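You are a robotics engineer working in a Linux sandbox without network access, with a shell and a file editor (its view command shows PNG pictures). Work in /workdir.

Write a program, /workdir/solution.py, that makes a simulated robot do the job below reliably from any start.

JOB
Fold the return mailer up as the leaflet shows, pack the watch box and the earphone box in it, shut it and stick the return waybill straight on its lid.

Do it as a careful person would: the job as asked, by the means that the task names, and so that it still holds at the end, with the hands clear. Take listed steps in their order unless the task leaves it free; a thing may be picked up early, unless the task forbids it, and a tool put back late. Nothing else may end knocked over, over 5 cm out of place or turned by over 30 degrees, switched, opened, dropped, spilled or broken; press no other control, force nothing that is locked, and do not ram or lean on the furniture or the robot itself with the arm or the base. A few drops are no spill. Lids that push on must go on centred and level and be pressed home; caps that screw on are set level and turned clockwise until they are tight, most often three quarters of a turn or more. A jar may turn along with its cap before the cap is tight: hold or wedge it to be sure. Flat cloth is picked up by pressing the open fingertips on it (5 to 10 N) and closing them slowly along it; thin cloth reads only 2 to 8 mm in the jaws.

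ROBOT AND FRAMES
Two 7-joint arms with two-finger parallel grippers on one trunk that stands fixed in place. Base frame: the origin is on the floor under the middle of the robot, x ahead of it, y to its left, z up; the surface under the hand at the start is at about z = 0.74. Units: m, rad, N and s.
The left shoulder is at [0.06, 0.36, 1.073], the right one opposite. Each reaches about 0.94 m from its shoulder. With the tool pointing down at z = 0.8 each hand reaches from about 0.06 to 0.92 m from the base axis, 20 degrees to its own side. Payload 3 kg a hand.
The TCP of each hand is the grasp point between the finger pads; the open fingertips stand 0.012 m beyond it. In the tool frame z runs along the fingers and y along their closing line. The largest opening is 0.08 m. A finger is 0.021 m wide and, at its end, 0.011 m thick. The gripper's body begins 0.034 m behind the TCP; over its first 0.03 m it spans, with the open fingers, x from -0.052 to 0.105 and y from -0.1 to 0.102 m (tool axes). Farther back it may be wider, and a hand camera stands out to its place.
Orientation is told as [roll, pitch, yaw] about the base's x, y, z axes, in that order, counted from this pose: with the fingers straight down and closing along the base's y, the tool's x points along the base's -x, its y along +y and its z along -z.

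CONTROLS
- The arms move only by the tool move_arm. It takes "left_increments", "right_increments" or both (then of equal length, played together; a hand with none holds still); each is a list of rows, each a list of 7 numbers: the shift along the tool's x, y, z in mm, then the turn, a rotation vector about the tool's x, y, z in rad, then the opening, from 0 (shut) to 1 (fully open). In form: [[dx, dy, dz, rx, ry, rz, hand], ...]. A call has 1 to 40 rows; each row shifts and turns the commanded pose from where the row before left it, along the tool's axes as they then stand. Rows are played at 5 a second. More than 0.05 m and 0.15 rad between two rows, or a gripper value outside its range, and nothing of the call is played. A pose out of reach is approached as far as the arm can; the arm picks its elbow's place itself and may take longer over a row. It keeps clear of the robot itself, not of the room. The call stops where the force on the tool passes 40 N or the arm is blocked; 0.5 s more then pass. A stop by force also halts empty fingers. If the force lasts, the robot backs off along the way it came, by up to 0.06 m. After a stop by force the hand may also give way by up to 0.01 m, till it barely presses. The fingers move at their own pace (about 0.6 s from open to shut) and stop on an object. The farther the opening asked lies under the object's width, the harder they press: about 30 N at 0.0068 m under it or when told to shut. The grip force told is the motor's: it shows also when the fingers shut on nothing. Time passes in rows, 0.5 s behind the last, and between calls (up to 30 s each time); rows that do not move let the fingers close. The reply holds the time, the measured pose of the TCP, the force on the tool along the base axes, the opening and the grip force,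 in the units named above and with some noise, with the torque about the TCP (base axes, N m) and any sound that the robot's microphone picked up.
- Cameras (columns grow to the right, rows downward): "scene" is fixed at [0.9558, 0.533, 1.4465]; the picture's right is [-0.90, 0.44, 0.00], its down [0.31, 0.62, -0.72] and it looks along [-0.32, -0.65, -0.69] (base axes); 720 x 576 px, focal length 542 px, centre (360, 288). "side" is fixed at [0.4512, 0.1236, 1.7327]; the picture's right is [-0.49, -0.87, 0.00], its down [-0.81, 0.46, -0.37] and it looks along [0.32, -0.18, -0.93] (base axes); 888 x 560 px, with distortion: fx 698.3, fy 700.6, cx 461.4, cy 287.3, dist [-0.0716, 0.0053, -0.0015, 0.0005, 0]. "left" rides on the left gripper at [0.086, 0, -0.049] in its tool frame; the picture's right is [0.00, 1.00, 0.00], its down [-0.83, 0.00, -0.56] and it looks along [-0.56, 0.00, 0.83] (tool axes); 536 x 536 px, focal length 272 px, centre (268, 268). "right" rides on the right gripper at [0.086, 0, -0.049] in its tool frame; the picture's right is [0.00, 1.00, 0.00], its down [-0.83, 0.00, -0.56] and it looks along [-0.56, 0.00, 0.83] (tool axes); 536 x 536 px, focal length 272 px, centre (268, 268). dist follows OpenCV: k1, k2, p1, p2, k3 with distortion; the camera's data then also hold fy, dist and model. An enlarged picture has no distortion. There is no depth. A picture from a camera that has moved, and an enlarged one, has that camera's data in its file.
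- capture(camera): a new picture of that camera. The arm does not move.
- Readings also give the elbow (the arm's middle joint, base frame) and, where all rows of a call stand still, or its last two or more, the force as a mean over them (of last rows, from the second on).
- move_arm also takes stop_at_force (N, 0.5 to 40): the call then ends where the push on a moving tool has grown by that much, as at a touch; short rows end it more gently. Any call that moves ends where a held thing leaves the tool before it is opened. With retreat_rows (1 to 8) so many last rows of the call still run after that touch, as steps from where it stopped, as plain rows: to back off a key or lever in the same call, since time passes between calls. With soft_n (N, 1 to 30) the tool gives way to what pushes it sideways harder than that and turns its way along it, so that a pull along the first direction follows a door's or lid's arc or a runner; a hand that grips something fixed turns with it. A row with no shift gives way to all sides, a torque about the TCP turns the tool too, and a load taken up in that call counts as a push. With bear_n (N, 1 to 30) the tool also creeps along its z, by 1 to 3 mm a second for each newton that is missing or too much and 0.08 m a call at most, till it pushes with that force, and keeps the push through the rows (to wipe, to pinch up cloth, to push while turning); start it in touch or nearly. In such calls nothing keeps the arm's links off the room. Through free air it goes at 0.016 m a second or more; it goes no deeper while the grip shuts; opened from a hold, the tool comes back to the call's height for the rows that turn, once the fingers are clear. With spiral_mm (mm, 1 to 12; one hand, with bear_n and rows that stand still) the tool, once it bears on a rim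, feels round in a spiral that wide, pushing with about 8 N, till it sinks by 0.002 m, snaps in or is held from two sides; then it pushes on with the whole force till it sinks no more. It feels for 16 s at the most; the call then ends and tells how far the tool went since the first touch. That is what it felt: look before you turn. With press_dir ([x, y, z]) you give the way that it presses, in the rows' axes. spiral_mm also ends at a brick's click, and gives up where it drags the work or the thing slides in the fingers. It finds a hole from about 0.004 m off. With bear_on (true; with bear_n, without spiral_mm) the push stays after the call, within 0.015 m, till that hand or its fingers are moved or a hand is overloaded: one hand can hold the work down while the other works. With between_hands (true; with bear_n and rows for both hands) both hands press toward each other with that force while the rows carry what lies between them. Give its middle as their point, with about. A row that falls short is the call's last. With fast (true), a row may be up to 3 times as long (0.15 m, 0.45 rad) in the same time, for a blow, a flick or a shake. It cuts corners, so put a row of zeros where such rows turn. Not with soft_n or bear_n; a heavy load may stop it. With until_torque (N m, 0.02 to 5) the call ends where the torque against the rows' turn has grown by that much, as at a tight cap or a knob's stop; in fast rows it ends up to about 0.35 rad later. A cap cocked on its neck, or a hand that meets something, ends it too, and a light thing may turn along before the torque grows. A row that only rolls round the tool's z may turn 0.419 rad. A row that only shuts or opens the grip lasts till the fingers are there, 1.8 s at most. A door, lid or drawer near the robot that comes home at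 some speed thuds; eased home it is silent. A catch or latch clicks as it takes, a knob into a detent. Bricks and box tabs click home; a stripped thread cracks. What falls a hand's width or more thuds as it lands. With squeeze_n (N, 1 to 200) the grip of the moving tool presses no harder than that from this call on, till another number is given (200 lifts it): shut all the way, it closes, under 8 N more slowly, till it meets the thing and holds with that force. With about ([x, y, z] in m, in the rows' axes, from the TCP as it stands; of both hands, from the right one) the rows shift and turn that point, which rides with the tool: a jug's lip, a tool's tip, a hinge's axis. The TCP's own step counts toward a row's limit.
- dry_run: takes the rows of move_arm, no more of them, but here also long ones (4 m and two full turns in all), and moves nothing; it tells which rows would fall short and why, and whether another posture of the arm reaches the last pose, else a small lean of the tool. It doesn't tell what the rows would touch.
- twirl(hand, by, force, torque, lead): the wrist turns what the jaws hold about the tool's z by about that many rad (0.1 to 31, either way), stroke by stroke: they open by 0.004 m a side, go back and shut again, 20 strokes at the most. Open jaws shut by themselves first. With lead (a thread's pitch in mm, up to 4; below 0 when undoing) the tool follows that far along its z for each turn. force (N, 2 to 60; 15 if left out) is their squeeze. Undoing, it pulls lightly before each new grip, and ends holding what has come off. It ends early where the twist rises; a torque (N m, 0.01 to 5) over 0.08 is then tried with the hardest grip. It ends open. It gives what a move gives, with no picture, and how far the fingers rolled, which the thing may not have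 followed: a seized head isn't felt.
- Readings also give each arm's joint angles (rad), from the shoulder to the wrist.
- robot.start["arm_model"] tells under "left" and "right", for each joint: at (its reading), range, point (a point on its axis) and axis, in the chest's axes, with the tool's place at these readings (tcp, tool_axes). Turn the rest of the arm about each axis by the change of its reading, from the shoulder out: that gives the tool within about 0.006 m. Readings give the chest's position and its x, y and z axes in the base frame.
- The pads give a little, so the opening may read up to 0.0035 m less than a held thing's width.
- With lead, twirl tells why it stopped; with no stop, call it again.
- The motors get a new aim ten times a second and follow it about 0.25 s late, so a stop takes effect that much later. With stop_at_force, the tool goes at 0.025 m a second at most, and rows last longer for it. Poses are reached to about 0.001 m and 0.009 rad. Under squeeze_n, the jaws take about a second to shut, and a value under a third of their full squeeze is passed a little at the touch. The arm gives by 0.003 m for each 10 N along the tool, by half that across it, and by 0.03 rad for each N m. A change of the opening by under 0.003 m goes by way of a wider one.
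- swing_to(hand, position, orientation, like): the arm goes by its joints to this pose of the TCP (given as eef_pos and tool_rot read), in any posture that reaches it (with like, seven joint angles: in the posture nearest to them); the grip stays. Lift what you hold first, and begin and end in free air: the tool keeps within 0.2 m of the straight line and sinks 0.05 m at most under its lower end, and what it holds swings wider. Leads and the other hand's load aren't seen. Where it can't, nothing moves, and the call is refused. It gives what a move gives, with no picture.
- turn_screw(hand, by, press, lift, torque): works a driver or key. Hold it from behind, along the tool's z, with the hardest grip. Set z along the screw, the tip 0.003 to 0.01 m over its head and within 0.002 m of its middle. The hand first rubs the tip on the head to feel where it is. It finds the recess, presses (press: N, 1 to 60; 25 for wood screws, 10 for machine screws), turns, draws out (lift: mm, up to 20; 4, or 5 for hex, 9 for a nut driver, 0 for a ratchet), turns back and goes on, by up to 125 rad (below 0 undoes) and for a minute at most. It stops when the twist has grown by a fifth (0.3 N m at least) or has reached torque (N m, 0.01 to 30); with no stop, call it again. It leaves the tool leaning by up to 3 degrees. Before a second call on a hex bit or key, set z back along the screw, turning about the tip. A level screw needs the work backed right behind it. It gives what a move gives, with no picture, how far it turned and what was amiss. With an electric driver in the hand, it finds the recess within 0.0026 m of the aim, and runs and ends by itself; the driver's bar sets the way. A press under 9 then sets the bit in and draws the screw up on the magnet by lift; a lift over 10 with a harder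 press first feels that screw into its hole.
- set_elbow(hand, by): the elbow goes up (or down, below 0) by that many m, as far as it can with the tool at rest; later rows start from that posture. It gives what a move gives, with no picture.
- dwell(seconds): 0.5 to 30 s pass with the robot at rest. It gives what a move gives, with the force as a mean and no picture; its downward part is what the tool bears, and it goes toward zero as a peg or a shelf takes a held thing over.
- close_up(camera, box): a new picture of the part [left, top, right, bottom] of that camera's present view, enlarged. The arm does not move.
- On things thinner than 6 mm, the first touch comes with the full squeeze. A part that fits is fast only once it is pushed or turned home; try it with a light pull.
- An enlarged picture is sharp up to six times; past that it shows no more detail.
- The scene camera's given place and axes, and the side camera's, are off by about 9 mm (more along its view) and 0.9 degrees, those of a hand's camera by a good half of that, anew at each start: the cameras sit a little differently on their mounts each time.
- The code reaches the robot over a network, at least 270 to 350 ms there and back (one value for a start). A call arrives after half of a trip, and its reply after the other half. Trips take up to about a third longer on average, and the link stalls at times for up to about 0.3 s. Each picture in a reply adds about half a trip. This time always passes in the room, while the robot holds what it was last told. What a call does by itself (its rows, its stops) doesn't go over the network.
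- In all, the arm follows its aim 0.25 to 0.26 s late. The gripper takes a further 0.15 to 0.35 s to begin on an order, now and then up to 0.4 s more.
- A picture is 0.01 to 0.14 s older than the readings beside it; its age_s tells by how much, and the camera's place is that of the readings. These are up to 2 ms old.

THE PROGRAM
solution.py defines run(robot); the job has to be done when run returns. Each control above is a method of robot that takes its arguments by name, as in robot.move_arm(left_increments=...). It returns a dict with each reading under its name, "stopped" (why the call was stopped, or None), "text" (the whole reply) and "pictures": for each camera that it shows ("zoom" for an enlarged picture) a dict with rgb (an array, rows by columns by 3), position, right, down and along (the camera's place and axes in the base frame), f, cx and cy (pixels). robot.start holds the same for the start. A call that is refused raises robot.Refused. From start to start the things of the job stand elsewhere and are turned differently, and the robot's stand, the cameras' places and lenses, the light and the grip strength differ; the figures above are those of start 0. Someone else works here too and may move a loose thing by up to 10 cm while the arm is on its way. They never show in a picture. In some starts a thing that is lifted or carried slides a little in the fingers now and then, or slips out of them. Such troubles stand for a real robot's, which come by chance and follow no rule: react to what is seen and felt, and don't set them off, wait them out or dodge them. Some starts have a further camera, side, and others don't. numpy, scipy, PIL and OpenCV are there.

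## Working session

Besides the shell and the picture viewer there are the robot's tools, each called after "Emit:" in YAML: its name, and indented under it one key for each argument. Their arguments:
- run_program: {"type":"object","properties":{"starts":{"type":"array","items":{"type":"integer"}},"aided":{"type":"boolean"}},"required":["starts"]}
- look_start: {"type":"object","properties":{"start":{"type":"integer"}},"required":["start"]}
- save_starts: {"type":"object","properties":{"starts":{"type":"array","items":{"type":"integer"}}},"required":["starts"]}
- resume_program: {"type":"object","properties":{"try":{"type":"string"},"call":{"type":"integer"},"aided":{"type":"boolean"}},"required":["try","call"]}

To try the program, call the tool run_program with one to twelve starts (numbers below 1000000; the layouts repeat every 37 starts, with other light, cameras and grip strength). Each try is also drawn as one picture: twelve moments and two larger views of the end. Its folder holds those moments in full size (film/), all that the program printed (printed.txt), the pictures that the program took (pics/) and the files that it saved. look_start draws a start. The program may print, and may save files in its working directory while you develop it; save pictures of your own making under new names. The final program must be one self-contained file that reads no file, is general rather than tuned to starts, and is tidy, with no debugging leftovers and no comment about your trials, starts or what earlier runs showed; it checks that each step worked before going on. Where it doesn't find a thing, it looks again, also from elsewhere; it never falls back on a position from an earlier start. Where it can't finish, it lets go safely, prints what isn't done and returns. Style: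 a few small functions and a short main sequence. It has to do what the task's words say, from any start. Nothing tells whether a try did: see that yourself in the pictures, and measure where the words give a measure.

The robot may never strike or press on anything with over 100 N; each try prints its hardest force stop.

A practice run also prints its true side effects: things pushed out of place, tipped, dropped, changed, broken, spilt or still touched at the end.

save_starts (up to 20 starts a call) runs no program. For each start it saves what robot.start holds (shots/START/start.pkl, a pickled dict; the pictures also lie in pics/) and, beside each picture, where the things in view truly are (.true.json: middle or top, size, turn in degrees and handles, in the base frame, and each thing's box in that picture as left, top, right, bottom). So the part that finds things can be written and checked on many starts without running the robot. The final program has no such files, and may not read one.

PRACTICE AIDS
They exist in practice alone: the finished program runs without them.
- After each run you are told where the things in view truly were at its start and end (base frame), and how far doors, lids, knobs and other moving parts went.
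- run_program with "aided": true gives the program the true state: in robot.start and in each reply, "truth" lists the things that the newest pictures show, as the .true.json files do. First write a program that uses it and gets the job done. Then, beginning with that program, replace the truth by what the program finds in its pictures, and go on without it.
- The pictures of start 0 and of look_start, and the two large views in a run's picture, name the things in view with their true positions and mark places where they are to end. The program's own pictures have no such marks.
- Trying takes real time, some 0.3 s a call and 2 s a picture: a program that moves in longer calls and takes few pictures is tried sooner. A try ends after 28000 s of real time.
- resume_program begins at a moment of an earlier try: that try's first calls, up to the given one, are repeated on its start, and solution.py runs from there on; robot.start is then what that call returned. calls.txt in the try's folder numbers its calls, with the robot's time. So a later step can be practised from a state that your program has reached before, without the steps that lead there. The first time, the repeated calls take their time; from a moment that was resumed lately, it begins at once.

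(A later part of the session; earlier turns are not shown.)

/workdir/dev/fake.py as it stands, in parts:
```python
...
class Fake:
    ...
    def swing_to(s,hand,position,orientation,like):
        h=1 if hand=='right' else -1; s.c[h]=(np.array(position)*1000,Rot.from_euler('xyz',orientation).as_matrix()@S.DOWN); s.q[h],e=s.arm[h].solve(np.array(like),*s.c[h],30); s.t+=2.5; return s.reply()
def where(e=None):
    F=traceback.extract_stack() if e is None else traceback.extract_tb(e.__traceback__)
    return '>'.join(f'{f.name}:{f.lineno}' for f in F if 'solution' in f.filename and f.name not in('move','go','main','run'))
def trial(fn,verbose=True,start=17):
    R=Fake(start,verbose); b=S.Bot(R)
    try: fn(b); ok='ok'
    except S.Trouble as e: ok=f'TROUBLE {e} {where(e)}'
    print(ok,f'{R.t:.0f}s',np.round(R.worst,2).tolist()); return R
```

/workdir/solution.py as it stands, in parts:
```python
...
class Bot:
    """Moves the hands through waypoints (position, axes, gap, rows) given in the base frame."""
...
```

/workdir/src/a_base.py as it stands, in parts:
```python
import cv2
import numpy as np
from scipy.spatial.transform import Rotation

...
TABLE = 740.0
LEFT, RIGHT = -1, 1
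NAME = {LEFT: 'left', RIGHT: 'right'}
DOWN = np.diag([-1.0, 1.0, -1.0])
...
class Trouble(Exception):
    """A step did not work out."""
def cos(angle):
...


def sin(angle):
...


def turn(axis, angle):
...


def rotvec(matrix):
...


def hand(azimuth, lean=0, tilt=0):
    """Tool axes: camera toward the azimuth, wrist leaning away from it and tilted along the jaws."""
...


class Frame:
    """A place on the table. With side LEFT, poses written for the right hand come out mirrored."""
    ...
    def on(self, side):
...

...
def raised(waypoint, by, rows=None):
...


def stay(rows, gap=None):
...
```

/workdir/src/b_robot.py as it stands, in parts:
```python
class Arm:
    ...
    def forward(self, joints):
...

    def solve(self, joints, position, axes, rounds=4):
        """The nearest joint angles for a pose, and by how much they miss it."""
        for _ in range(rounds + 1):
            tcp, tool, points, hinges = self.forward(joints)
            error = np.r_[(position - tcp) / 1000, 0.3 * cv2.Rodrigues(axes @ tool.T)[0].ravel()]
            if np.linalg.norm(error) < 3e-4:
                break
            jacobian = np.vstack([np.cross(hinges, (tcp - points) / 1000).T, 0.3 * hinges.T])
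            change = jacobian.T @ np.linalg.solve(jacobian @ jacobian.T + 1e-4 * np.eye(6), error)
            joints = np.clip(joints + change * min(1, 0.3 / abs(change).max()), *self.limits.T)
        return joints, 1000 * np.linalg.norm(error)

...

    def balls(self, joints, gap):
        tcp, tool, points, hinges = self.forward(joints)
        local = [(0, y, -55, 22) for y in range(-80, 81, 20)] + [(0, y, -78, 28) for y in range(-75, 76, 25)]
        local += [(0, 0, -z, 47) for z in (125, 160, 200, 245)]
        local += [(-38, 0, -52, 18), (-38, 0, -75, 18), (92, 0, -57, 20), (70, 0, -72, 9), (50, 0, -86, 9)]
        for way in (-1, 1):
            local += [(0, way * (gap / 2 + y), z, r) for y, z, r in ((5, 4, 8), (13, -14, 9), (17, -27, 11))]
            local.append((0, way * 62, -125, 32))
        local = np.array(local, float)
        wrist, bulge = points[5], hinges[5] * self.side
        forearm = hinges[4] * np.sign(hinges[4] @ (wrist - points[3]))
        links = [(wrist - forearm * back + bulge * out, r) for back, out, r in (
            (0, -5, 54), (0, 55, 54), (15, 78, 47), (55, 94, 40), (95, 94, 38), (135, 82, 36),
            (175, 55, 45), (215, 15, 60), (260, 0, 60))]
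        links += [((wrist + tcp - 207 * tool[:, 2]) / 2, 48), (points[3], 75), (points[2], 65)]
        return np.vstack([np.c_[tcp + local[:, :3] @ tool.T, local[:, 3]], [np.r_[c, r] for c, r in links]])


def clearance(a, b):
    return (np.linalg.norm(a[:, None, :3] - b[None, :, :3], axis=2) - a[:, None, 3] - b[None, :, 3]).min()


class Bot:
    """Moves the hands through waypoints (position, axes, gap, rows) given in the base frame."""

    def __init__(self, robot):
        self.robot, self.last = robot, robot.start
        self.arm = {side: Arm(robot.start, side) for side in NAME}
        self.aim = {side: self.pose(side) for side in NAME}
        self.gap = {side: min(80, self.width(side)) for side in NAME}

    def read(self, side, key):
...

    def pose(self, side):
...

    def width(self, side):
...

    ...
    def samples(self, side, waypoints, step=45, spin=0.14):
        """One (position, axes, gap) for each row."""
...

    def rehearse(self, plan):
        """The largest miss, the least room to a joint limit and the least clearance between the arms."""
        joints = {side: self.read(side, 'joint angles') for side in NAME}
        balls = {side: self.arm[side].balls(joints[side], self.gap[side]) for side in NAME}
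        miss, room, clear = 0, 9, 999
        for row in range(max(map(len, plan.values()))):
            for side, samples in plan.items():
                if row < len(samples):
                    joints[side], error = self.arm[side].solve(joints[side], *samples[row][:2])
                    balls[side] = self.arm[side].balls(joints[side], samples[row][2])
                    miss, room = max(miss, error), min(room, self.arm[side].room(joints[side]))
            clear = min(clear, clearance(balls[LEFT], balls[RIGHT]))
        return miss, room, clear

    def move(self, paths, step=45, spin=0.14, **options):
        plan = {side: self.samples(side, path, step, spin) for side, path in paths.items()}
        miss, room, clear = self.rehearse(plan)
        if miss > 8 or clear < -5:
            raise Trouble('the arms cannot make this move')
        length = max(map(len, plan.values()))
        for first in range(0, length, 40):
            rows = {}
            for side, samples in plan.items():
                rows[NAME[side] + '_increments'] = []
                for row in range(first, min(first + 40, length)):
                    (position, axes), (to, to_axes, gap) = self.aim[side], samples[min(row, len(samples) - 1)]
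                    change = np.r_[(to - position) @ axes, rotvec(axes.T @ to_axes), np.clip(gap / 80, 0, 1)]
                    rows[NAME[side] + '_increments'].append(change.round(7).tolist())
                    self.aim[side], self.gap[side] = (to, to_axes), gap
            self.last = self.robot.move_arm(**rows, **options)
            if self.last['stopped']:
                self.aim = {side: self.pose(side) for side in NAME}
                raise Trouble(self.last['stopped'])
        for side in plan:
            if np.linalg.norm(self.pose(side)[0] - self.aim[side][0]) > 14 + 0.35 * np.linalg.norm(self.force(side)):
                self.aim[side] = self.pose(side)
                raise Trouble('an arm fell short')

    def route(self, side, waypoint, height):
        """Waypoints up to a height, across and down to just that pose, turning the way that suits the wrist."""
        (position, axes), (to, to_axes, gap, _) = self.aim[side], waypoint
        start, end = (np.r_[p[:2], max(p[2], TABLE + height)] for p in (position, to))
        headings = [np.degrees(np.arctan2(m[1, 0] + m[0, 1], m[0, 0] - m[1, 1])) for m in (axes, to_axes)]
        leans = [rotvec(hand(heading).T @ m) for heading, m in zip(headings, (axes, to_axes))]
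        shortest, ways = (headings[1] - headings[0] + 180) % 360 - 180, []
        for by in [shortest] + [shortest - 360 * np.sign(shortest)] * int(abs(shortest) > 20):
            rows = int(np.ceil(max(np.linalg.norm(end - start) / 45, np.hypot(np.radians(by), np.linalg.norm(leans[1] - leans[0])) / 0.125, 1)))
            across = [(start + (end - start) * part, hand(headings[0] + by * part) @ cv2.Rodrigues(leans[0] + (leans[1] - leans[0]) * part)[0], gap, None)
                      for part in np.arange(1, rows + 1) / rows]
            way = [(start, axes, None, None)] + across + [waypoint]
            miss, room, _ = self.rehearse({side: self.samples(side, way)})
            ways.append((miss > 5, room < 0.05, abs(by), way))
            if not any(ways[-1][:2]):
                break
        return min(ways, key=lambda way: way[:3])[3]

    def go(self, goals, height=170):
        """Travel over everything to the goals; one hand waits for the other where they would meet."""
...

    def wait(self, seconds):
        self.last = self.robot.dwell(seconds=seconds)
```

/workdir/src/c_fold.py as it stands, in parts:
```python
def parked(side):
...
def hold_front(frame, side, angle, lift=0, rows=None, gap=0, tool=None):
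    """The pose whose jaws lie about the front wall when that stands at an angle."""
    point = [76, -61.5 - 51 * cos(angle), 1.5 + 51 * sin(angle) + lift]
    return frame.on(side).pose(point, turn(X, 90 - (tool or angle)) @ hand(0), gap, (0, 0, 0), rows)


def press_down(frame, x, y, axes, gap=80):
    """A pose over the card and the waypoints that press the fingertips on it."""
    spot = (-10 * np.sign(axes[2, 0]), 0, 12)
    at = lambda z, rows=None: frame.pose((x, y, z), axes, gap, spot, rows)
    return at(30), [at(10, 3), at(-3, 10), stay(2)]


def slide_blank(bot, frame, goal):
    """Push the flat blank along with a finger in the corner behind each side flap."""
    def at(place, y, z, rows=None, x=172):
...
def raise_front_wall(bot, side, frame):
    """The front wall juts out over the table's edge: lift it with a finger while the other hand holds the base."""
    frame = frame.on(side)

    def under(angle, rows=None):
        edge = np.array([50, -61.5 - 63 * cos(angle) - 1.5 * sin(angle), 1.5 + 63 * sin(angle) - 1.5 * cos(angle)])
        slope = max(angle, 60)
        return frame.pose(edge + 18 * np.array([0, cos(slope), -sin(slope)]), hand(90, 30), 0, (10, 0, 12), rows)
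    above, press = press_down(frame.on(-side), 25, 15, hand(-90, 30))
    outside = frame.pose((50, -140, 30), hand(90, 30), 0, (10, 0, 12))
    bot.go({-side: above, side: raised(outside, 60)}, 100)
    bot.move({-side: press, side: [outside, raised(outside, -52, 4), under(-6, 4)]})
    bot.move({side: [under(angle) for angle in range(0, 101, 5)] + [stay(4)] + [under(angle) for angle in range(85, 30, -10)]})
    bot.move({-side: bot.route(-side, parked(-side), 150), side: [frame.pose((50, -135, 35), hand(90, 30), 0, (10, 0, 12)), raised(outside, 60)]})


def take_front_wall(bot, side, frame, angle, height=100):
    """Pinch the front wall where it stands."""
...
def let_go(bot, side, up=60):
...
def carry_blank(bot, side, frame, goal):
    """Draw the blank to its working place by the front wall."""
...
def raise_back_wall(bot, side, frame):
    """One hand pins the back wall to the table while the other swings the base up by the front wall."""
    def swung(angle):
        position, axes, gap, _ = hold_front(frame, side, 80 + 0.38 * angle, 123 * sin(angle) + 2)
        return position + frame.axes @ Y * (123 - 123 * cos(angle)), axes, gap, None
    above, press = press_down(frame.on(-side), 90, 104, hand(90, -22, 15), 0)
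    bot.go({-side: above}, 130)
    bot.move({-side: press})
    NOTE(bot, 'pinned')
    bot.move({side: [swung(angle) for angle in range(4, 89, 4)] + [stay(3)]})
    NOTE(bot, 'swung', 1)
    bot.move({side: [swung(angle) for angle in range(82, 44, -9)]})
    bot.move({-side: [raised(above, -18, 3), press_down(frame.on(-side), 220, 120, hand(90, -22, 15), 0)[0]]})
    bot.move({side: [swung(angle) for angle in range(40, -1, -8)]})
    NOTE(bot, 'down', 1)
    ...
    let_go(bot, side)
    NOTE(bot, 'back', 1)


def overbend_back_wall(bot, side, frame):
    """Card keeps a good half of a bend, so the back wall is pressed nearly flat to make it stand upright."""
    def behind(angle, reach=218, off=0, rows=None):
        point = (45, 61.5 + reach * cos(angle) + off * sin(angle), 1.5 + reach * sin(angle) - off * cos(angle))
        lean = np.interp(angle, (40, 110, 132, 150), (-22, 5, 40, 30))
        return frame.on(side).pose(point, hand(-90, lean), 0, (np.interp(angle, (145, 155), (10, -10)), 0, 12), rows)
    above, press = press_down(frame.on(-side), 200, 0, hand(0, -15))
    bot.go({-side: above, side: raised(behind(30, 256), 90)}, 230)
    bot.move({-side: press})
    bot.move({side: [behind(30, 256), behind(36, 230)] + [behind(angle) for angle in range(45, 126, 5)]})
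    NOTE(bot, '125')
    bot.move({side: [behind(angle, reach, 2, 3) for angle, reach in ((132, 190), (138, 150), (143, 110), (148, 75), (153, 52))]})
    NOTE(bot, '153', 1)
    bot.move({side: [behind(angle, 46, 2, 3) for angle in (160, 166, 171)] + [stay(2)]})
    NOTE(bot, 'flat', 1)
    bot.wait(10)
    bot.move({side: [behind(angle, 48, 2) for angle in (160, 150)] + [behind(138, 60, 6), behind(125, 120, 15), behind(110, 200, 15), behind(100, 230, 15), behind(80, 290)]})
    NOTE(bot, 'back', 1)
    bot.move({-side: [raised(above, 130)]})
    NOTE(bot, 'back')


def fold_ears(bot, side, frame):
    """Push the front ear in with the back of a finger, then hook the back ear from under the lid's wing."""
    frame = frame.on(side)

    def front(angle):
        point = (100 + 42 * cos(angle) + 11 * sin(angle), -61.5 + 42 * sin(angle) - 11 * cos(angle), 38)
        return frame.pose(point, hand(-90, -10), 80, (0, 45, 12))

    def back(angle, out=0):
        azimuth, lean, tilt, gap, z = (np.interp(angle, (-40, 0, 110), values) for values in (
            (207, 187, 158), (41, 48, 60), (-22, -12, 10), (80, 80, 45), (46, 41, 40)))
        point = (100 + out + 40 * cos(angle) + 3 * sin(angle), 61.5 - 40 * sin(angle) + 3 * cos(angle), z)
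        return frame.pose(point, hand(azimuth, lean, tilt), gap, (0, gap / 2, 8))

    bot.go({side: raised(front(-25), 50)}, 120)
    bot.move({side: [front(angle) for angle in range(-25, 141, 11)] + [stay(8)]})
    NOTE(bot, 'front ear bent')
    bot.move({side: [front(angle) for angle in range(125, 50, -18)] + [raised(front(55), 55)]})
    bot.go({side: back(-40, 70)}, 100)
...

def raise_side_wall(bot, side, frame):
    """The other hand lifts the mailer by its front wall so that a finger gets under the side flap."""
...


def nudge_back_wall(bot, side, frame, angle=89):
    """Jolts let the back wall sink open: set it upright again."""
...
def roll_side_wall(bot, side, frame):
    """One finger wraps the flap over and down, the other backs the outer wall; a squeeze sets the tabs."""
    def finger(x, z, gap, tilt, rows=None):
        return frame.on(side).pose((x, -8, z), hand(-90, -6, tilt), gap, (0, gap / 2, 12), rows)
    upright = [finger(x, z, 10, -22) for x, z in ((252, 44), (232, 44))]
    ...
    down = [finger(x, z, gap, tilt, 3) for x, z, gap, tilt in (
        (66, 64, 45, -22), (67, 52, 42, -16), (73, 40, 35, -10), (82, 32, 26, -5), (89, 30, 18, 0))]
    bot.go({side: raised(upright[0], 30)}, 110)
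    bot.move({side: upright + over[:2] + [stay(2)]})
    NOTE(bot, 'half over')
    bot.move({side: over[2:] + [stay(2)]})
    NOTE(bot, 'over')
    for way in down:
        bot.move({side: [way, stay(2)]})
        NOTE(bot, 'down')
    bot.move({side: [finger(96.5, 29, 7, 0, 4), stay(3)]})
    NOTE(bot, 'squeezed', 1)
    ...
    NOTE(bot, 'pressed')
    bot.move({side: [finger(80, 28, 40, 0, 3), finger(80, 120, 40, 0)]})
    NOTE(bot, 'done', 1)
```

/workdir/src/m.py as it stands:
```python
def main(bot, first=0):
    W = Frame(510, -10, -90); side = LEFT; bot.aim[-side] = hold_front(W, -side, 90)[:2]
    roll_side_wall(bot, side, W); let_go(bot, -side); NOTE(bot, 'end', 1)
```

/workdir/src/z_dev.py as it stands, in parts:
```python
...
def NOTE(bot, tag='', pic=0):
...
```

```bash
cd /workdir; python3 - <<'E'
s=open('/workdir/src/c_fold.py').read()
s=s.replace("turn(X, 90 - (tool or angle)) @ hand(0), gap","turn(X, 90 - (tool or angle)) @ hand(0, -18), gap").replace("point = [76, -61.5 - 51","point = [78, -61.5 - 51")
s=s.replace("bot.move({-side: [raised(above, -18, 3), press_down(frame.on(-side), 220, 120, hand(90, -22, 15), 0)[0]]})","bot.move({-side: [raised(above, -18, 3), raised(above, 170)]})")
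s=s.replace("return at(30), [at(10, 3), at(-3, 10), stay(2)]","return at(30), [at(10, 3), at(-4.5, 10), stay(2)]")
a=s.index('def overbend_back_wall'); b=s.index('def raise_side_wall')
s=s[:a]+'''def overbend_back_wall(bot, side, frame):
    """Card keeps a good half of a bend, so the back wall is pressed nearly flat to make it stand upright."""
    def behind(angle, reach=218, off=0, rows=None):
        point = (20, 61.5 + reach * cos(angle) + off * sin(angle), 1.5 + reach * sin(angle) - off * cos(angle))
        lean = np.interp(angle, (40, 110, 132, 150), (-22, 5, 40, 36))
        return frame.on(side).pose(point, hand(-90, lean), 0, (10, 0, 12), rows)
    above, press = press_down(frame.on(-side), 195, 0, hand(0, -15))
    bot.go({-side: above, side: raised(behind(30, 256), 90)}, 230)
    bot.move({-side: press})
    bot.move({side: [behind(30, 256), behind(36, 230)] + [behind(angle) for angle in range(45, 126, 5)]})
    NOTE(bot, '125')
    bot.move({side: [behind(angle, reach, 2, 3) for angle, reach in ((131, 190), (135, 150), (139, 110), (142, 80), (146, 58))]})
    NOTE(bot, '146')
    bot.move({side: [behind(160, 54, 2, 6), stay(3)]})
    NOTE(bot, 'flat', 1)
    bot.wait(4)
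    bot.move({side: [behind(146, 58, 2, 2), behind(138, 60, 6), behind(125, 120, 15), behind(110, 200, 15), behind(100, 230, 15), behind(80, 290)]})
    bot.move({-side: [raised(above, 130)]})
    NOTE(bot, 'back', 1)


def fold_ears(bot, side, frame):
    """Push the front ear in with the back of a finger, hook the back ear from under the wing and push it in too."""
    frame = frame.on(side)

    def around(angle, reach, off):
        return np.array([100 + reach * cos(angle) + off * sin(angle), 61.5 - reach * sin(angle) + off * cos(angle), 0])

    def front(angle):
        return frame.pose(around(angle, 42, 11) * [1, -1, 1] + 38 * Z, hand(-90, -10), 80, (0, 45, 12))

    def hook(angle, out=0):
        azimuth, lean, tilt, gap, reach = (np.interp(angle, (-50, -25, 0, 30, 110), values) for values in (
            (250, 245, 225, 198, 158), (48, 52, 48, 54, 60), (-15, -15, -10, -2, 10), (80, 80, 80, 72, 45), (58, 48, 45, 42, 40)))
        return frame.pose(around(angle, reach, 3) + (out, 0, 43), hand(azimuth, lean, tilt), gap, (0, gap / 2, 8))

    def back(angle, out=0):
        sunk = np.interp(angle, (60, 150), (0, 8))
        return frame.pose(around(angle, 42, 11) + (out, sunk, 36), hand(-72, -28), 80, (0, 45, 12))

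    bot.go({side: raised(front(-25), 50)}, 120)
    bot.move({side: [front(angle) for angle in range(-25, 146, 10)] + [stay(8)]})
    NOTE(bot, 'front ear bent')
    bot.move({side: [front(angle) for angle in range(125, 50, -18)] + [raised(front(55), 55)]})
    bot.move({side: [frame.pose((225, -20, 100), hand(-90, -10), 80), hook(0, 70), hook(-50, 50), hook(-50)]})
    NOTE(bot, 'at ear', 1)
    bot.move({side: [hook(angle) for angle in range(-40, 101, 10)] + [stay(4)]})
    NOTE(bot, 'hooked')
    bot.move({side: [hook(angle) for angle in range(85, 30, -15)] + [hook(35, 70)]})
    bot.go({side: back(35, 45)}, 90)
    NOTE(bot, 'second', 1)
    bot.move({side: [back(angle) for angle in range(35, 156, 10)] + [stay(8)]})
    NOTE(bot, 'back ear bent', 1)
    bot.move({side: [back(angle) for angle in range(140, 50, -17)] + [back(55, 50)]})
    NOTE(bot, 'back ear', 1)


'''+s[b:]
s=s.replace("(x, -8, z), hand(-90, -6, tilt)","(x, -5, z), hand(-90, -6, tilt)")
s=s.replace("""    bot.move({side: upright + over[:2] + [stay(2)]})
    NOTE(bot, 'half over')
    bot.move({side: over[2:] + [stay(2)]})
    NOTE(bot, 'over')
    for way in down:
        bot.move({side: [way, stay(2)]})
        NOTE(bot, 'down')
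""","""    bot.move({side: upright + over + [stay(2)]})
    NOTE(bot, 'over')
    bot.move({side: down + [stay(2)]})
    NOTE(bot, 'down')
""")
open('/workdir/src/c_fold.py','w').write(s)
open('/workdir/src/m.py','w').write('''def main(bot, first=0):
    E = 345; W = Frame(510, -10, -90); lead = LEFT; side = LEFT; T = true_frame if 'truth' in bot.last else None
    edge = Frame(E + 92, W.y, -90)
    slide_blank(bot, T(bot) if T else Frame(496, -49, -85), edge); raise_front_wall(bot, lead, edge); carry_blank(bot, lead, T(bot) if T else edge, W)
    raise_back_wall(bot, lead, W); overbend_back_wall(bot, -lead, T(bot) if T else W)
    bot.go({s: parked(s) for s in NAME}, 270)
    take_front_wall(bot, -side, T(bot) if T else W, 68); NOTE(bot, 'taken')
    bot.move({-side: [hold_front(W, -side, 90, 2), hold_front(W, -side, 90)]}, step=15); NOTE(bot, 'held')
    fold_ears(bot, side, W); raise_side_wall(bot, side, W); nudge_back_wall(bot, side, W); NOTE(bot, 'nudged'); roll_side_wall(bot, side, W); let_go(bot, -side); NOTE(bot, 'end', 1)
''')
E
./mk; cat > /tmp/t.py <<'E'
import sys; sys.path.insert(0,'/workdir/dev')
from fake import *
R=trial(S.main,1)
E
sed -i 's/cl<28/cl<45/' dev/fake.py; python3 /tmp/t.py
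```

```text
37s raise_front_wall:283 room (0.47, 'l4') clear 17 ['body', 'cam'] fast 0.04 [0.5, 0.4, 0.4, 2.6, -1.8, 0.6, -0.5] [0.2, 0.7, 0.4, 2.0, 0.0, 0.9, 0.5]
44s carry_blank:304>take_front_wall:291 room (0.29, 'l4') clear 268 ['body', 'body'] fast 0.37 [0.1, 0.2, 0.6, 2.6, -2.6, 0.3, 1.5] [-0.1, -0.2, 0.2, 2.5, 0.1, 0.8, 0.0]
TROUBLE the arms cannot make this move raise_back_wall:318 60s [0.18, 17.13]
```

```bash
cd /workdir; cat >> dev/fake.py <<'E'
_reh=S.Bot.rehearse; LASTR=[None]
def _rehearse(s,plan): r=_reh(s,plan); LASTR[0]=np.round(r,2).tolist(); return r
S.Bot.rehearse=_rehearse
E
sed -i "s/ok=f'TROUBLE {e} {where(e)}'/ok=f'TROUBLE {e} {where(e)} {LASTR[0]} {np.round(R.q[-1],1).tolist()} {np.round(R.q[1],1).tolist()}'/" dev/fake.py; python3 /tmp/t.py | tail -1; sed -n 314,320p solution.py
```

```text
TROUBLE the arms cannot make this move raise_back_wall:318 [451.37, 0.0, 69.05] [0.3, 0.5, 0.1, 2.1, -2.4, -0.2, 1.3] [0.0, 0.9, 0.4, 1.7, 0.1, 0.9, -2.9] 60s [0.18, 17.13]
    above, press = press_down(frame.on(-side), 90, 104, hand(90, -22, 15), 0)
    bot.go({-side: above}, 130)
    bot.move({-side: press})
    NOTE(bot, 'pinned')
    bot.move({side: [swung(angle) for angle in range(4, 89, 4)] + [stay(3)]})
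    NOTE(bot, 'swung', 1)
    bot.move({side: [swung(angle) for angle in range(82, 44, -9)]})
```

```bash
cd /workdir; python3 - <<'E'
s=open('/workdir/src/c_fold.py').read()
s=s.replace("hand(0, -18), gap","hand(0, LEAN), gap").replace("point = [78, -61.5 - 51","point = [82, -61.5 - 51")
s="LEAN = -6\n"+s
s=s.replace("(82, 32, 26, -5), (89, 30, 18, 0))]","(82, 32, 26, -6), (89, 30, 18, -3))]").replace("7, 0, 4)","7, -3, 4)").replace("11, 0, ","11, -3, ").replace("(80, 28, 40, 0, 3), finger(80, 120, 40, 0)","(86, 28, 36, -3, 3), finger(86, 120, 36, -3)")
s=s.replace("press_down(frame.on(-side), 25, 15, hand(-90, 30))","press_down(frame.on(-side), 55, 22, hand(-90, 30))")
open('/workdir/src/c_fold.py','w').write(s)
E
./mk; python3 /tmp/t.py
```

```text
37s raise_front_wall:284 room (0.47, 'l4') clear 28 ['body', 'cam'] fast 0.04 [0.5, 0.4, 0.4, 2.6, -1.8, 0.6, -0.5] [0.2, 0.7, 0.4, 2.0, 0.0, 0.9, 0.5]
50s carry_blank:307 room (0.44, 'l4') clear 290 ['neck', 'body'] fast 0.47 [0.2, 0.4, 0.3, 2.5, -1.0, 0.1, -0.1] [-0.1, -0.2, 0.2, 2.5, 0.1, 0.8, 0.0]
81s raise_back_wall:325 room (0.57, 'l4') clear 76 ['neck', 'body'] fast 0.77 [0.7, 0.4, -0.2, 2.4, -1.8, -0.0, 0.8] [-0.1, 0.5, 0.5, 1.7, 0.2, 1.2, -2.8]
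98s overbend_back_wall:339 room (0.8, 'r2') clear 5 ['linkA', 'body'] fast 0.2 [0.7, 0.5, -0.2, 2.3, 1.1, 0.4, -2.2] [0.9, 0.4, -0.3, 2.0, 0.4, 1.3, 0.4]
101s overbend_back_wall:341 room (0.85, 'r2') clear 7 ['linkA', 'body'] fast 0.05 [0.7, 0.5, -0.2, 2.3, 1.1, 0.4, -2.2] [0.7, 0.9, -0.3, 1.5, 0.5, 1.4, 0.2]
104s overbend_back_wall:343 room (0.84, 'r2') clear 22 ['linkB', 'linkB'] fast 0.01 [0.7, 0.5, -0.2, 2.3, 1.1, 0.4, -2.2] [0.7, 0.9, -0.3, 1.5, 0.5, 1.4, 0.2]
112s overbend_back_wall:346 room (0.83, 'r2') clear 22 ['linkB', 'body'] fast 0.15 [0.7, 0.5, -0.2, 2.3, 1.1, 0.4, -2.2] [1.0, 0.3, -0.5, 1.8, 0.1, 1.0, 0.4]
153s fold_ears:379 room (0.11, 'l6') clear 153 ['linkB', 'linkB'] fast 0.2 [0.6, 0.6, -0.5, 2.4, -0.7, -0.5, 0.7] [0.8, 0.4, -0.2, 2.5, 0.5, 0.3, -1.4]
161s fold_ears:383 room (0.09, 'l6') clear 72 ['body', 'block'] fast 0.05 [0.7, 0.6, -0.5, 2.5, -0.7, -0.5, 0.7] [0.8, 0.4, -0.2, 2.5, 0.5, 0.3, -1.4]
166s raise_side_wall:394 room (0.12, 'l6') clear 171 ['linkB', 'linkB'] fast 0.19 [-0.7, 0.5, 0.6, 2.4, 1.0, 0.7, 0.6] [0.8, 0.4, -0.2, 2.5, 0.5, 0.3, -1.4]
ok 217s [0.09, 4.76]
```

```bash
cd /workdir; python3 - <<'E'
s=open('/workdir/src/b_robot.py').read()
a=s.index('    def solve('); b=s.index('    def balls(')
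s=s[:a]+'''    def linearise(self, joints):
        tcp, tool, points, hinges = self.forward(joints)
        return tcp, tool, np.vstack([np.cross(hinges, (tcp - points) / 1000).T, 0.3 * hinges.T])

    def solve(self, joints, position, axes, rounds=5):
        """The nearest joint angles for a pose, and by how much they miss it."""
        for _ in range(rounds):
            tcp, tool, jacobian = self.linearise(joints)
            error = np.r_[(position - tcp) / 1000, 0.3 * cv2.Rodrigues(axes @ tool.T)[0].ravel()]
            if np.linalg.norm(error) < 3e-4:
                break
            change = jacobian.T @ np.linalg.solve(jacobian @ jacobian.T + 1e-4 * np.eye(6), error)
            joints = np.clip(joints + change * min(1, 0.3 / abs(change).max()), *self.limits.T)
        return joints, 1000 * np.linalg.norm(error)

    def room(self, joints):
        return np.minimum(joints - self.limits[:, 0], self.limits[:, 1] - joints).min()

    def follow(self, joints, samples):
        """The largest miss along a path, how easy the path is (1 at best) and the arm's balls at each row."""
        miss, ease, balls = 0, 1, []
        for position, axes, gap in samples:
            before, (joints, error) = joints, self.solve(joints, position, axes)
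            miss = max(miss, error)
            ease = min(ease, self.room(joints) / 0.2, (0.75 - abs(joints - before).max()) / 0.4, 1.5 - error / 4)
            balls.append(self.balls(joints, gap))
        return miss, ease, balls

    def swivels(self, joints):
        """Chains of postures that swing the elbow while the hand stays where it is."""
        (position, axes, jacobian), chains = self.linearise(joints), []
        for way in np.outer((-1, 1), np.linalg.svd(jacobian)[2][-1]):
            chain = [joints]
            for _ in range(7):
                free = np.linalg.svd(self.linearise(chain[-1])[2])[2][-1]
                way = free * np.sign(free @ way)
                posture, error = self.solve(chain[-1] + 0.5 * way, position, axes, 10)
                elbow = self.forward(posture)[2][3]
                if error > 1 or self.room(posture) < 0.05 or elbow[2] < TABLE + 330 or elbow[1] * self.side > -130:
                    break
                chain = chain + [posture]
                chains.append(chain)
        return chains

'''+s[b:]
a=s.index('def clearance('); b=s.index('class Bot')
s=s[:a]+'''def clearance(first, second):
    """The least distance between the arms, given the balls of each at every row."""
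    pairs = [(first[min(row, len(first) - 1)], second[min(row, len(second) - 1)]) for row in range(max(len(first), len(second)))]
    return min((cdist(a[:, :3], b[:, :3]) - a[:, 3:] - b[:, 3]).min() for a, b in pairs)


'''+s[b:]
a=s.index('    def rehearse('); b=s.index('        length = max(')
s=s[:a]+'''    def follow(self, side, samples, joints=None):
        joints = self.read(side, 'joint angles') if joints is None else joints
        return self.arm[side].follow(joints, samples or [(*self.pose(side), self.gap[side])])

    def rehearse(self, plan):
        """The largest miss, the ease and the least clearance between the arms."""
        misses, eases, balls = zip(*(self.follow(side, plan.get(side)) for side in NAME))
        return max(misses), min(ease for side, ease in zip(NAME, eases) if side in plan), clearance(*balls)

    def move(self, paths, step=45, spin=0.14, **options):
        plan = {side: self.samples(side, path, step, spin) for side, path in paths.items()}
        miss, _, clear = self.rehearse(plan)
        if miss > 8 or clear < -5:
            raise Trouble('the arms cannot make this move')
'''+s[b:]
a=s.index('    def route('); b=s.index('    def wait(')
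s=s[:a]+'''    def route(self, side, path, height):
        """Waypoints up to a height, across and down to the path's start, turning the way that suits the wrist."""
        (position, axes), (to, to_axes, gap, _) = self.aim[side], path[0]
        start, end = (np.r_[p[:2], max(p[2], TABLE + height)] for p in (position, to))
        headings = [np.degrees(np.arctan2(m[1, 0] + m[0, 1], m[0, 0] - m[1, 1])) for m in (axes, to_axes)]
        leans = [rotvec(hand(heading).T @ m) for heading, m in zip(headings, (axes, to_axes))]
        shortest, ways = (headings[1] - headings[0] + 180) % 360 - 180, []
        for by in [shortest] + [shortest - 360 * np.sign(shortest)] * int(abs(shortest) > 20):
            rows = int(np.ceil(max(np.linalg.norm(end - start) / 45, np.hypot(np.radians(by), np.linalg.norm(leans[1] - leans[0])) / 0.125, 1)))
            across = [(start + (end - start) * part, hand(headings[0] + by * part) @ cv2.Rodrigues(leans[0] + (leans[1] - leans[0]) * part)[0], gap, None)
                      for part in np.arange(1, rows + 1) / rows]
            way = [(start, axes, None, None)] + across + path[:1]
            ways.append((self.follow(side, self.samples(side, way + path[1:]))[1], way))
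            if ways[-1][0] > 0:
                break
        return max(ways, key=lambda way: way[0])[1]

    def arrange(self, paths):
        """Swing the elbows, with the hands at rest, into postures that suit the paths."""
        plan = {side: self.samples(side, path) for side, path in paths.items()}
        _, ease, clear = self.rehearse(plan)
        if ease > 0.9 and clear > 45:
            return
        options = []
        for side in NAME:
            joints = self.read(side, 'joint angles')
            chains = [[joints]] + (self.arm[side].swivels(joints) if side in plan else [])
            options.append([(chain, *self.follow(side, plan.get(side), chain[-1])[1:]) for chain in chains])

        def merit(pair):
            chains, eases, balls = zip(*pair)
            worst = min((clearance(*balls) - 15) / 35, *(ease for side, ease in zip(NAME, eases) if side in plan))
            return worst + 0.1 * sum(eases) - 0.02 * sum(map(len, chains))
        for side, (chain, _, _) in zip(NAME, max(product(*options), key=merit)):
            position, axes = self.aim[side]
            for posture in chain[:0:-2][::-1]:
                self.last = self.robot.swing_to(hand=NAME[side], position=(position / 1000).tolist(), like=posture.tolist(),
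                                                orientation=Rotation.from_matrix(axes @ DOWN).as_euler('xyz').tolist())

    def go(self, paths, height=170):
        """Travel over everything to the starts of the paths; one hand waits for the other where they would meet."""
        routes = {side: self.route(side, path, height) for side, path in paths.items()}
        orders = [routes] + [{**routes, side: [stay(len(self.samples(-side, routes[-side])))] + routes[side]}
                             for side in routes if -side in routes]
        clearances = []
        for order in orders:
            clearances.append(self.rehearse({side: self.samples(side, path) for side, path in order.items()})[2])
            if clearances[-1] > 40:
                break
        self.move(orders[np.argmax(clearances)])
        self.arrange(paths)

    def visit(self, side, path, height=170, **options):
        self.go({side: path}, height)
        self.move({side: path[1:]}, **options)

'''+s[b:]
open('/workdir/src/b_robot.py','w').write(s)
s=open('/workdir/src/a_base.py').read()
s=s.replace("import cv2\nimport numpy as np\n","from itertools import product\n\nimport cv2\nimport numpy as np\nfrom scipy.spatial.distance import cdist\n")
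open('/workdir/src/a_base.py','w').write(s)
E
cat > src/c_fold.py <<'E'


def park(bot, *sides, height=270):
    bot.go({side: [(np.array([480, -side * 340, TABLE + 270.0]), DOWN, 80, None)] for side in sides or NAME}, height)


def hold_front(frame, side, angle, lift=0, rows=None, gap=0, tool=None):
    """The pose whose jaws lie about the front wall when that stands at an angle."""
    point = [82, -61.5 - 51 * cos(angle), 1.5 + 51 * sin(angle) + lift]
    return frame.on(side).pose(point, turn(X, 90 - (tool or angle)) @ hand(0, -6), gap, (0, 0, 0), rows)


def press_down(frame, x, y, axes, gap=80):
    """Waypoints from over the card till the fingertips press on it."""
    spot = (-10 * np.sign(axes[2, 0]), 0, 12)
    return [frame.pose((x, y, z), axes, gap, spot, rows) for z, rows in ((40, None), (10, 3), (-4, 10))] + [stay(2)]


def slide_blank(bot, frame, goal):
    """Push the flat blank along with a finger in the corner behind each side flap."""
    def at(place, y, z, rows=None, x=172):
        return {side: [place.on(side).pose((x, y, z), hand(-170), 0, rows=rows)] for side in NAME}
    bot.go(at(frame, 84, 25), 120)
    bot.move(at(frame, 80, 0.9, 10))
    bot.move(at(frame, 73, 0.9, 3))
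    bot.move(at(goal, 72, 0.9), step=7, spin=0.03)
    bot.move({side: at(goal, 80, 2, 3, 182)[side] + at(goal, 80, 100, x=182)[side] for side in NAME})


def raise_front_wall(bot, side, frame):
    """The front wall juts out over the table's edge: lift it with a finger while the other hand holds the base."""
    def finger(point, rows=None):
        return frame.on(side).pose(point, hand(90, 30), 0, (10, 0, 12), rows)

    def under(angle, rows=None):
        edge = np.array([60, -61.5 - 63 * cos(angle) - 1.5 * sin(angle), 1.5 + 63 * sin(angle) - 1.5 * cos(angle)])
        slope = max(angle, 60)
        return finger(edge + 18 * np.array([0, cos(slope), -sin(slope)]), rows)
    press = press_down(frame.on(-side), 60, 22, hand(-90, 30))
    reach = [finger((60, -140, 90)), finger((60, -140, 30)), finger((60, -140, -22), 4), under(-6, 4)]
    lift = [under(angle) for angle in range(0, 101, 5)] + [stay(4)] + [under(angle) for angle in range(85, 30, -10)]
    bot.go({-side: press, side: reach + lift}, 100)
    bot.move({-side: press, side: reach})
    bot.move({side: lift + [finger((60, -135, 35)), reach[0]]})
    park(bot, -side, height=150)


def take_front_wall(bot, side, frame, angle, ahead=(), height=100):
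    """Pinch the front wall where it stands."""
    steep = max(angle + 14, 62)
    around = hold_front(frame, side, angle, -1, 5, 60, steep)
    path = [raised(around, 45), around, hold_front(frame, side, angle, -1, 2, 30, steep), hold_front(frame, side, steep, rows=4), stay(3)]
    bot.go({side: path + list(ahead)}, height)
    bot.move({side: path})
    if not 1.2 < bot.width(side) < 5:
        raise Trouble('the front wall is not in the jaws')


def let_go(bot, side, up=60):
    position, axes = bot.aim[side]
    bot.move({side: [stay(3, 50), (position + up * Z, axes, 50, None)]})


def raise_back_wall(bot, side, frame, goal):
    """Draw the blank to its working place. One hand pins the back wall while the other swings the base up."""
    def swung(angle):
        position, axes, gap, _ = hold_front(goal, side, 80 + 0.38 * angle, 123 * sin(angle) + 2)
        return position + goal.axes @ Y * (123 - 123 * cos(angle)), axes, gap, None
    carry = [hold_front(frame, side, 80, 2), hold_front(goal, side, 80, 2)]
    up, down = [swung(angle) for angle in range(4, 89, 4)] + [stay(3)], [swung(angle) for angle in range(82, -7, -8)]
    bend = [hold_front(goal, side, angle) for angle in range(90, 126, 7)] + [stay(15), hold_front(goal, side, 70)]
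    pin = press_down(goal.on(-side), 90, 104, hand(90, -22, 15), 0)
    take_front_wall(bot, side, frame, 46, carry + up + down + bend)
    bot.move({side: carry}, step=25)
    bot.visit(-side, pin, 130)
    NOTE(bot, 'pinned')
    bot.move({side: up + down[:5]})
    bot.move({-side: [raised(pin[0], -20, 3), raised(pin[0], 160)]})
    bot.move({side: down[5:] + bend})
    let_go(bot, side)
    NOTE(bot, 'back')


def overbend_back_wall(bot, side, frame):
    """Card keeps a good half of a bend, so the back wall is pressed far over to make it stand upright."""
    def behind(angle, reach=218, off=0, rows=None):
        point = (35, 61.5 + reach * cos(angle) + off * sin(angle), 1.5 + reach * sin(angle) - off * cos(angle))
        lean = np.interp(angle, (40, 110, 132, 150), (-22, 5, 40, 36))
        return frame.on(side).pose(point, hand(-90, lean), 0, (10, 0, 12), rows)
    press = press_down(frame.on(-side), 200, 0, hand(0, -15))
    over = [raised(behind(30, 256), 90), behind(30, 256), behind(36, 230)] + [behind(angle) for angle in range(45, 126, 5)]
    flat = [behind(angle, reach, 2, 3) for angle, reach in ((131, 190), (135, 150), (139, 110), (142, 80), (146, 58))]
    away = [behind(146, 58, 2, 2), behind(138, 60, 6), behind(125, 120, 15), behind(110, 200, 15), behind(100, 230, 15), behind(80, 290)]
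    bot.go({-side: press, side: over + flat + away}, 230)
    bot.move({-side: press})
    bot.move({side: over + flat})
    NOTE(bot, '146')
    bot.move({side: [behind(160, 54, 2, 6), stay(3)]})
    NOTE(bot, 'flat', 1)
    bot.wait(4)
    bot.move({side: away})
    bot.move({-side: [raised(press[0], 130)]})
    NOTE(bot, 'back')


def fold_ears(bot, side, frame):
    """Push the front ear in with the back of a finger, hook the back ear from under the wing and push it in too."""
    frame = frame.on(side)

    def around(angle, reach, off):
        return np.array([100 + reach * cos(angle) + off * sin(angle), 61.5 - reach * sin(angle) + off * cos(angle), 0])

    def front(angle):
        return frame.pose(around(angle, 42, 11) * [1, -1, 1] + 38 * Z, hand(-90, -10), 80, (0, 45, 12))

    def hook(angle, out=0):
        azimuth, lean, tilt, gap, reach = (np.interp(angle, (-50, -25, 0, 30, 110), values) for values in (
            (250, 245, 225, 198, 158), (48, 52, 48, 54, 60), (-15, -15, -10, -2, 10), (80, 80, 80, 72, 45), (58, 48, 45, 42, 40)))
        return frame.pose(around(angle, reach, 3) + (out, 0, 43), hand(azimuth, lean, tilt), gap, (0, gap / 2, 8))

    def back(angle, out=0):
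        sunk = np.interp(angle, (60, 150), (0, 8))
        return frame.pose(around(angle, 42, 11) + (out, sunk, 36), hand(-72, -28), 80, (0, 45, 12))

    bot.visit(side, [raised(front(-25), 50)] + [front(angle) for angle in range(-25, 146, 10)] + [stay(8)]
              + [front(angle) for angle in range(125, 50, -18)] + [frame.pose((180, -30, 100), hand(-90, -10), 80, (0, 45, 12))], 120)
    NOTE(bot, 'front ear')
    bot.visit(side, [raised(hook(-50, 55), 30), hook(-50, 50), hook(-50)] + [hook(angle) for angle in range(-40, 101, 10)] + [stay(4)]
              + [hook(angle) for angle in range(85, 30, -15)] + [hook(35, 70)], 90)
    NOTE(bot, 'hooked', 1)
    bot.visit(side, [raised(back(35, 45), 30), back(35, 35)] + [back(angle) for angle in range(35, 156, 10)] + [stay(8)], 90)
    NOTE(bot, 'back ear bent', 1)
    bot.move({side: [back(angle) for angle in range(140, 50, -17)] + [back(55, 50)]})
    NOTE(bot, 'back ear')


def raise_side_wall(bot, side, frame):
    """The other hand lifts the mailer by its front wall so that a finger gets under the side flap."""
    def under(angle, out=0, rows=None):
        slope = max(angle, 42)
        edge = np.array([103.3 + 130 * cos(angle) + 1.5 * sin(angle), -5, 1.5 + 130 * sin(angle) - 1.5 * cos(angle)])
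        axes = hand(180 - 25 * max(angle - 30, 0) / 60, 48)
        return frame.on(side).pose(edge - 20 * np.array([cos(slope), 0, sin(slope)]) + out * X, axes, 0, (10, 0, 12), rows)
    fold = [under(angle) for angle in range(32, 95, 4)] + [stay(4)] + [under(angle) for angle in range(85, 35, -9)] + [under(40, 50)]
    bot.go({side: [under(28, 70)] + fold}, 60)
    bot.move({-side: [hold_front(frame, -side, 70), hold_front(frame, -side, 58, 100, 8), stay(2)]})
    bot.move({side: [under(28, 15, 5)]})
    bot.move({-side: [hold_front(frame, -side, 66, 50, 5), hold_front(frame, -side, 74, rows=8), hold_front(frame, -side, 89, rows=4)],
              side: [stay(5), under(28, rows=8)]})
    NOTE(bot, 'on finger')
    bot.move({side: fold})
    NOTE(bot, 'flap')


def nudge_back_wall(bot, side, frame, angle=89):
    """Jolts let the back wall sink open: set it upright again."""
    def behind(angle, reach=222, rows=None):
        point = (62, 63 + reach * cos(angle), 1.5 + reach * sin(angle))
        return frame.on(side).pose(point, hand(-90, 0, -15), 0, (10, 0, 12), rows)
    bot.visit(side, [behind(58, 300), behind(58), behind(72, rows=4), behind(angle, rows=12), stay(3),
                     behind(angle - 8, rows=6), behind(angle - 10, 290)], 285)


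def roll_side_wall(bot, side, frame):
    """One finger wraps the flap over and down, the other backs the outer wall; a squeeze sets the tabs."""
    def finger(x, z, gap, tilt, rows=None):
        return frame.on(side).pose((x, -4, z), hand(-90, -6, tilt), gap, (0, gap / 2, 12), rows)
    upright = [finger(x, z, 10, -22) for x, z in ((252, 90), (252, 44), (232, 44))]
    upright += [finger(116 + 108 * cos(angle), 1.5 + 108 * sin(angle), np.interp(angle, (48, 72), (10, 45)), -20) for angle in range(30, 91, 6)]
    over = [finger(x, z, 45, tilt, 2) for x, z, tilt in ((104, 108, -17), (92, 104, -20), (80, 98, -23), (72, 88, -25), (67, 76, -25))]
    down = [finger(x, z, gap, tilt, 3) for x, z, gap, tilt in (
        (66, 64, 45, -22), (67, 52, 42, -16), (73, 40, 35, -10), (82, 32, 26, -6), (89, 30, 18, -3))]
    bot.go({side: upright + over + down}, 110)
    bot.move({side: upright + over + [stay(2)]})
    NOTE(bot, 'over')
    bot.move({side: down + [stay(2)]})
    NOTE(bot, 'down')
    bot.move({side: [finger(96.5, 29, 7, -3, 4), stay(3)]})
    NOTE(bot, 'squeezed', 1)
    bot.move({side: [finger(94.5, 28, 11, -3, 2), stay(3), finger(94.5, 22, 11, -3, 4), stay(2)]})
    NOTE(bot, 'pressed')
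    bot.move({side: [finger(94.5, 17, 11, -3, 4), stay(2)]})
    NOTE(bot, 'pressed')
    bot.move({side: [finger(86, 28, 36, -3, 3), finger(86, 120, 36, -3)]})
    NOTE(bot, 'done', 1)
E
cat > src/m.py <<'E'
def main(bot, first=0):
    E = 345; W = Frame(510, -10, -90); lead = LEFT; side = LEFT; T = true_frame if 'truth' in bot.last else None
    edge = Frame(E + 92, W.y, -90)
    slide_blank(bot, T(bot) if T else Frame(496, -49, -85), edge); raise_front_wall(bot, lead, edge)
    raise_back_wall(bot, lead, T(bot) if T else edge, W); overbend_back_wall(bot, -lead, T(bot) if T else W)
    park(bot)
    take_front_wall(bot, -side, T(bot) if T else W, 68, [hold_front(W, -side, 90), hold_front(W, -side, 58, 100)]); NOTE(bot, 'taken')
    bot.move({-side: [hold_front(W, -side, 90, 2), hold_front(W, -side, 89)]}, step=15); NOTE(bot, 'held')
    fold_ears(bot, side, W); raise_side_wall(bot, side, W); nudge_back_wall(bot, side, W); NOTE(bot, 'nudged'); roll_side_wall(bot, side, W); let_go(bot, -side); NOTE(bot, 'end', 1)
E
./mk; sed -i "s/s.q\[h\],e=s.arm\[h\].solve(np.array(like),\*s.c\[h\],30); s.t+=2.5;/s.q[h],e=s.arm[h].solve(np.array(like),*s.c[h],30); s.t+=2.5; s.v and print('  swing',hand,where(),s.q[h].round(1).tolist());/; s/not in('move','go','main','run')/not in('move','go','main','run','visit','arrange')/" dev/fake.py; time python3 /tmp/t.py
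```

```text
37s raise_front_wall:332 room (0.3, 'l4') clear 35 ['body', 'cam'] fast 0.14 [0.5, 0.1, 0.5, 2.7, -1.5, 0.5, -0.7] [0.2, 0.7, 0.4, 2.0, 0.0, 0.9, 0.5]
  swing left raise_back_wall:361>take_front_wall:341 [0.0, 0.2, 0.7, 2.7, -2.0, 0.4, 1.0]
  swing left raise_back_wall:361>take_front_wall:341 [-0.6, 0.5, 1.2, 2.7, -2.0, 0.7, 0.8]
91s overbend_back_wall:382 room (0.33, 'l4') clear 132 ['linkB', 'linkC'] fast 0.91 [0.0, 0.4, 0.4, 2.5, 0.5, 0.3, -1.7] [0.8, 0.8, -0.5, 1.3, 0.2, 0.7, 0.3]
131s fold_ears:413 room (0.24, 'l4') clear 77 ['plug', 'linkA'] fast 0.53 [-0.5, 0.2, 0.8, 2.7, -0.9, 0.2, 1.2] [1.1, 0.4, -0.4, 2.5, 0.8, 0.3, -1.6]
153s fold_ears:419 room (0.25, 'l7') clear 172 ['linkA', 'linkB'] fast 0.53 [-0.3, 0.5, 0.4, 2.2, -2.1, 0.0, 1.8] [1.1, 0.4, -0.4, 2.5, 0.8, 0.3, -1.6]
  swing left fold_ears:419 [-0.5, 0.6, 0.6, 2.3, -2.0, 0.2, 1.6]
  swing left raise_side_wall:433 [-1.1, 0.8, 1.0, 2.5, 0.4, 0.4, 0.9]
  swing left raise_side_wall:433 [-0.7, 0.5, 0.7, 2.4, 1.0, 0.6, 0.6]
177s raise_side_wall:434 room (0.13, 'r6') clear 293 ['cam', 'linkA'] fast 0.35 [-0.7, 0.5, 0.7, 2.4, 1.0, 0.6, 0.6] [0.8, 0.2, 0.2, 2.7, 1.3, -0.4, -1.9]
223s roll_side_wall:472 room (0.62, 'l4') clear 41 ['linkA', 'linkB'] fast 0.08 [0.1, 0.2, 0.4, 2.4, -0.3, 0.4, 0.7] [1.2, 0.4, -0.5, 2.4, 0.9, 0.4, -1.7]
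225s let_go:349 room (0.52, 'r4') clear 41 ['linkA', 'linkB'] fast 0.15 [0.1, 0.2, 0.4, 2.4, -0.3, 0.4, 0.7] [1.4, 0.3, -0.7, 2.5, 0.6, 0.4, -1.4]
ok 225s [0.13, 35.13]
real	0m18.837s
user	0m18.760s
sys	0m0.192s
```

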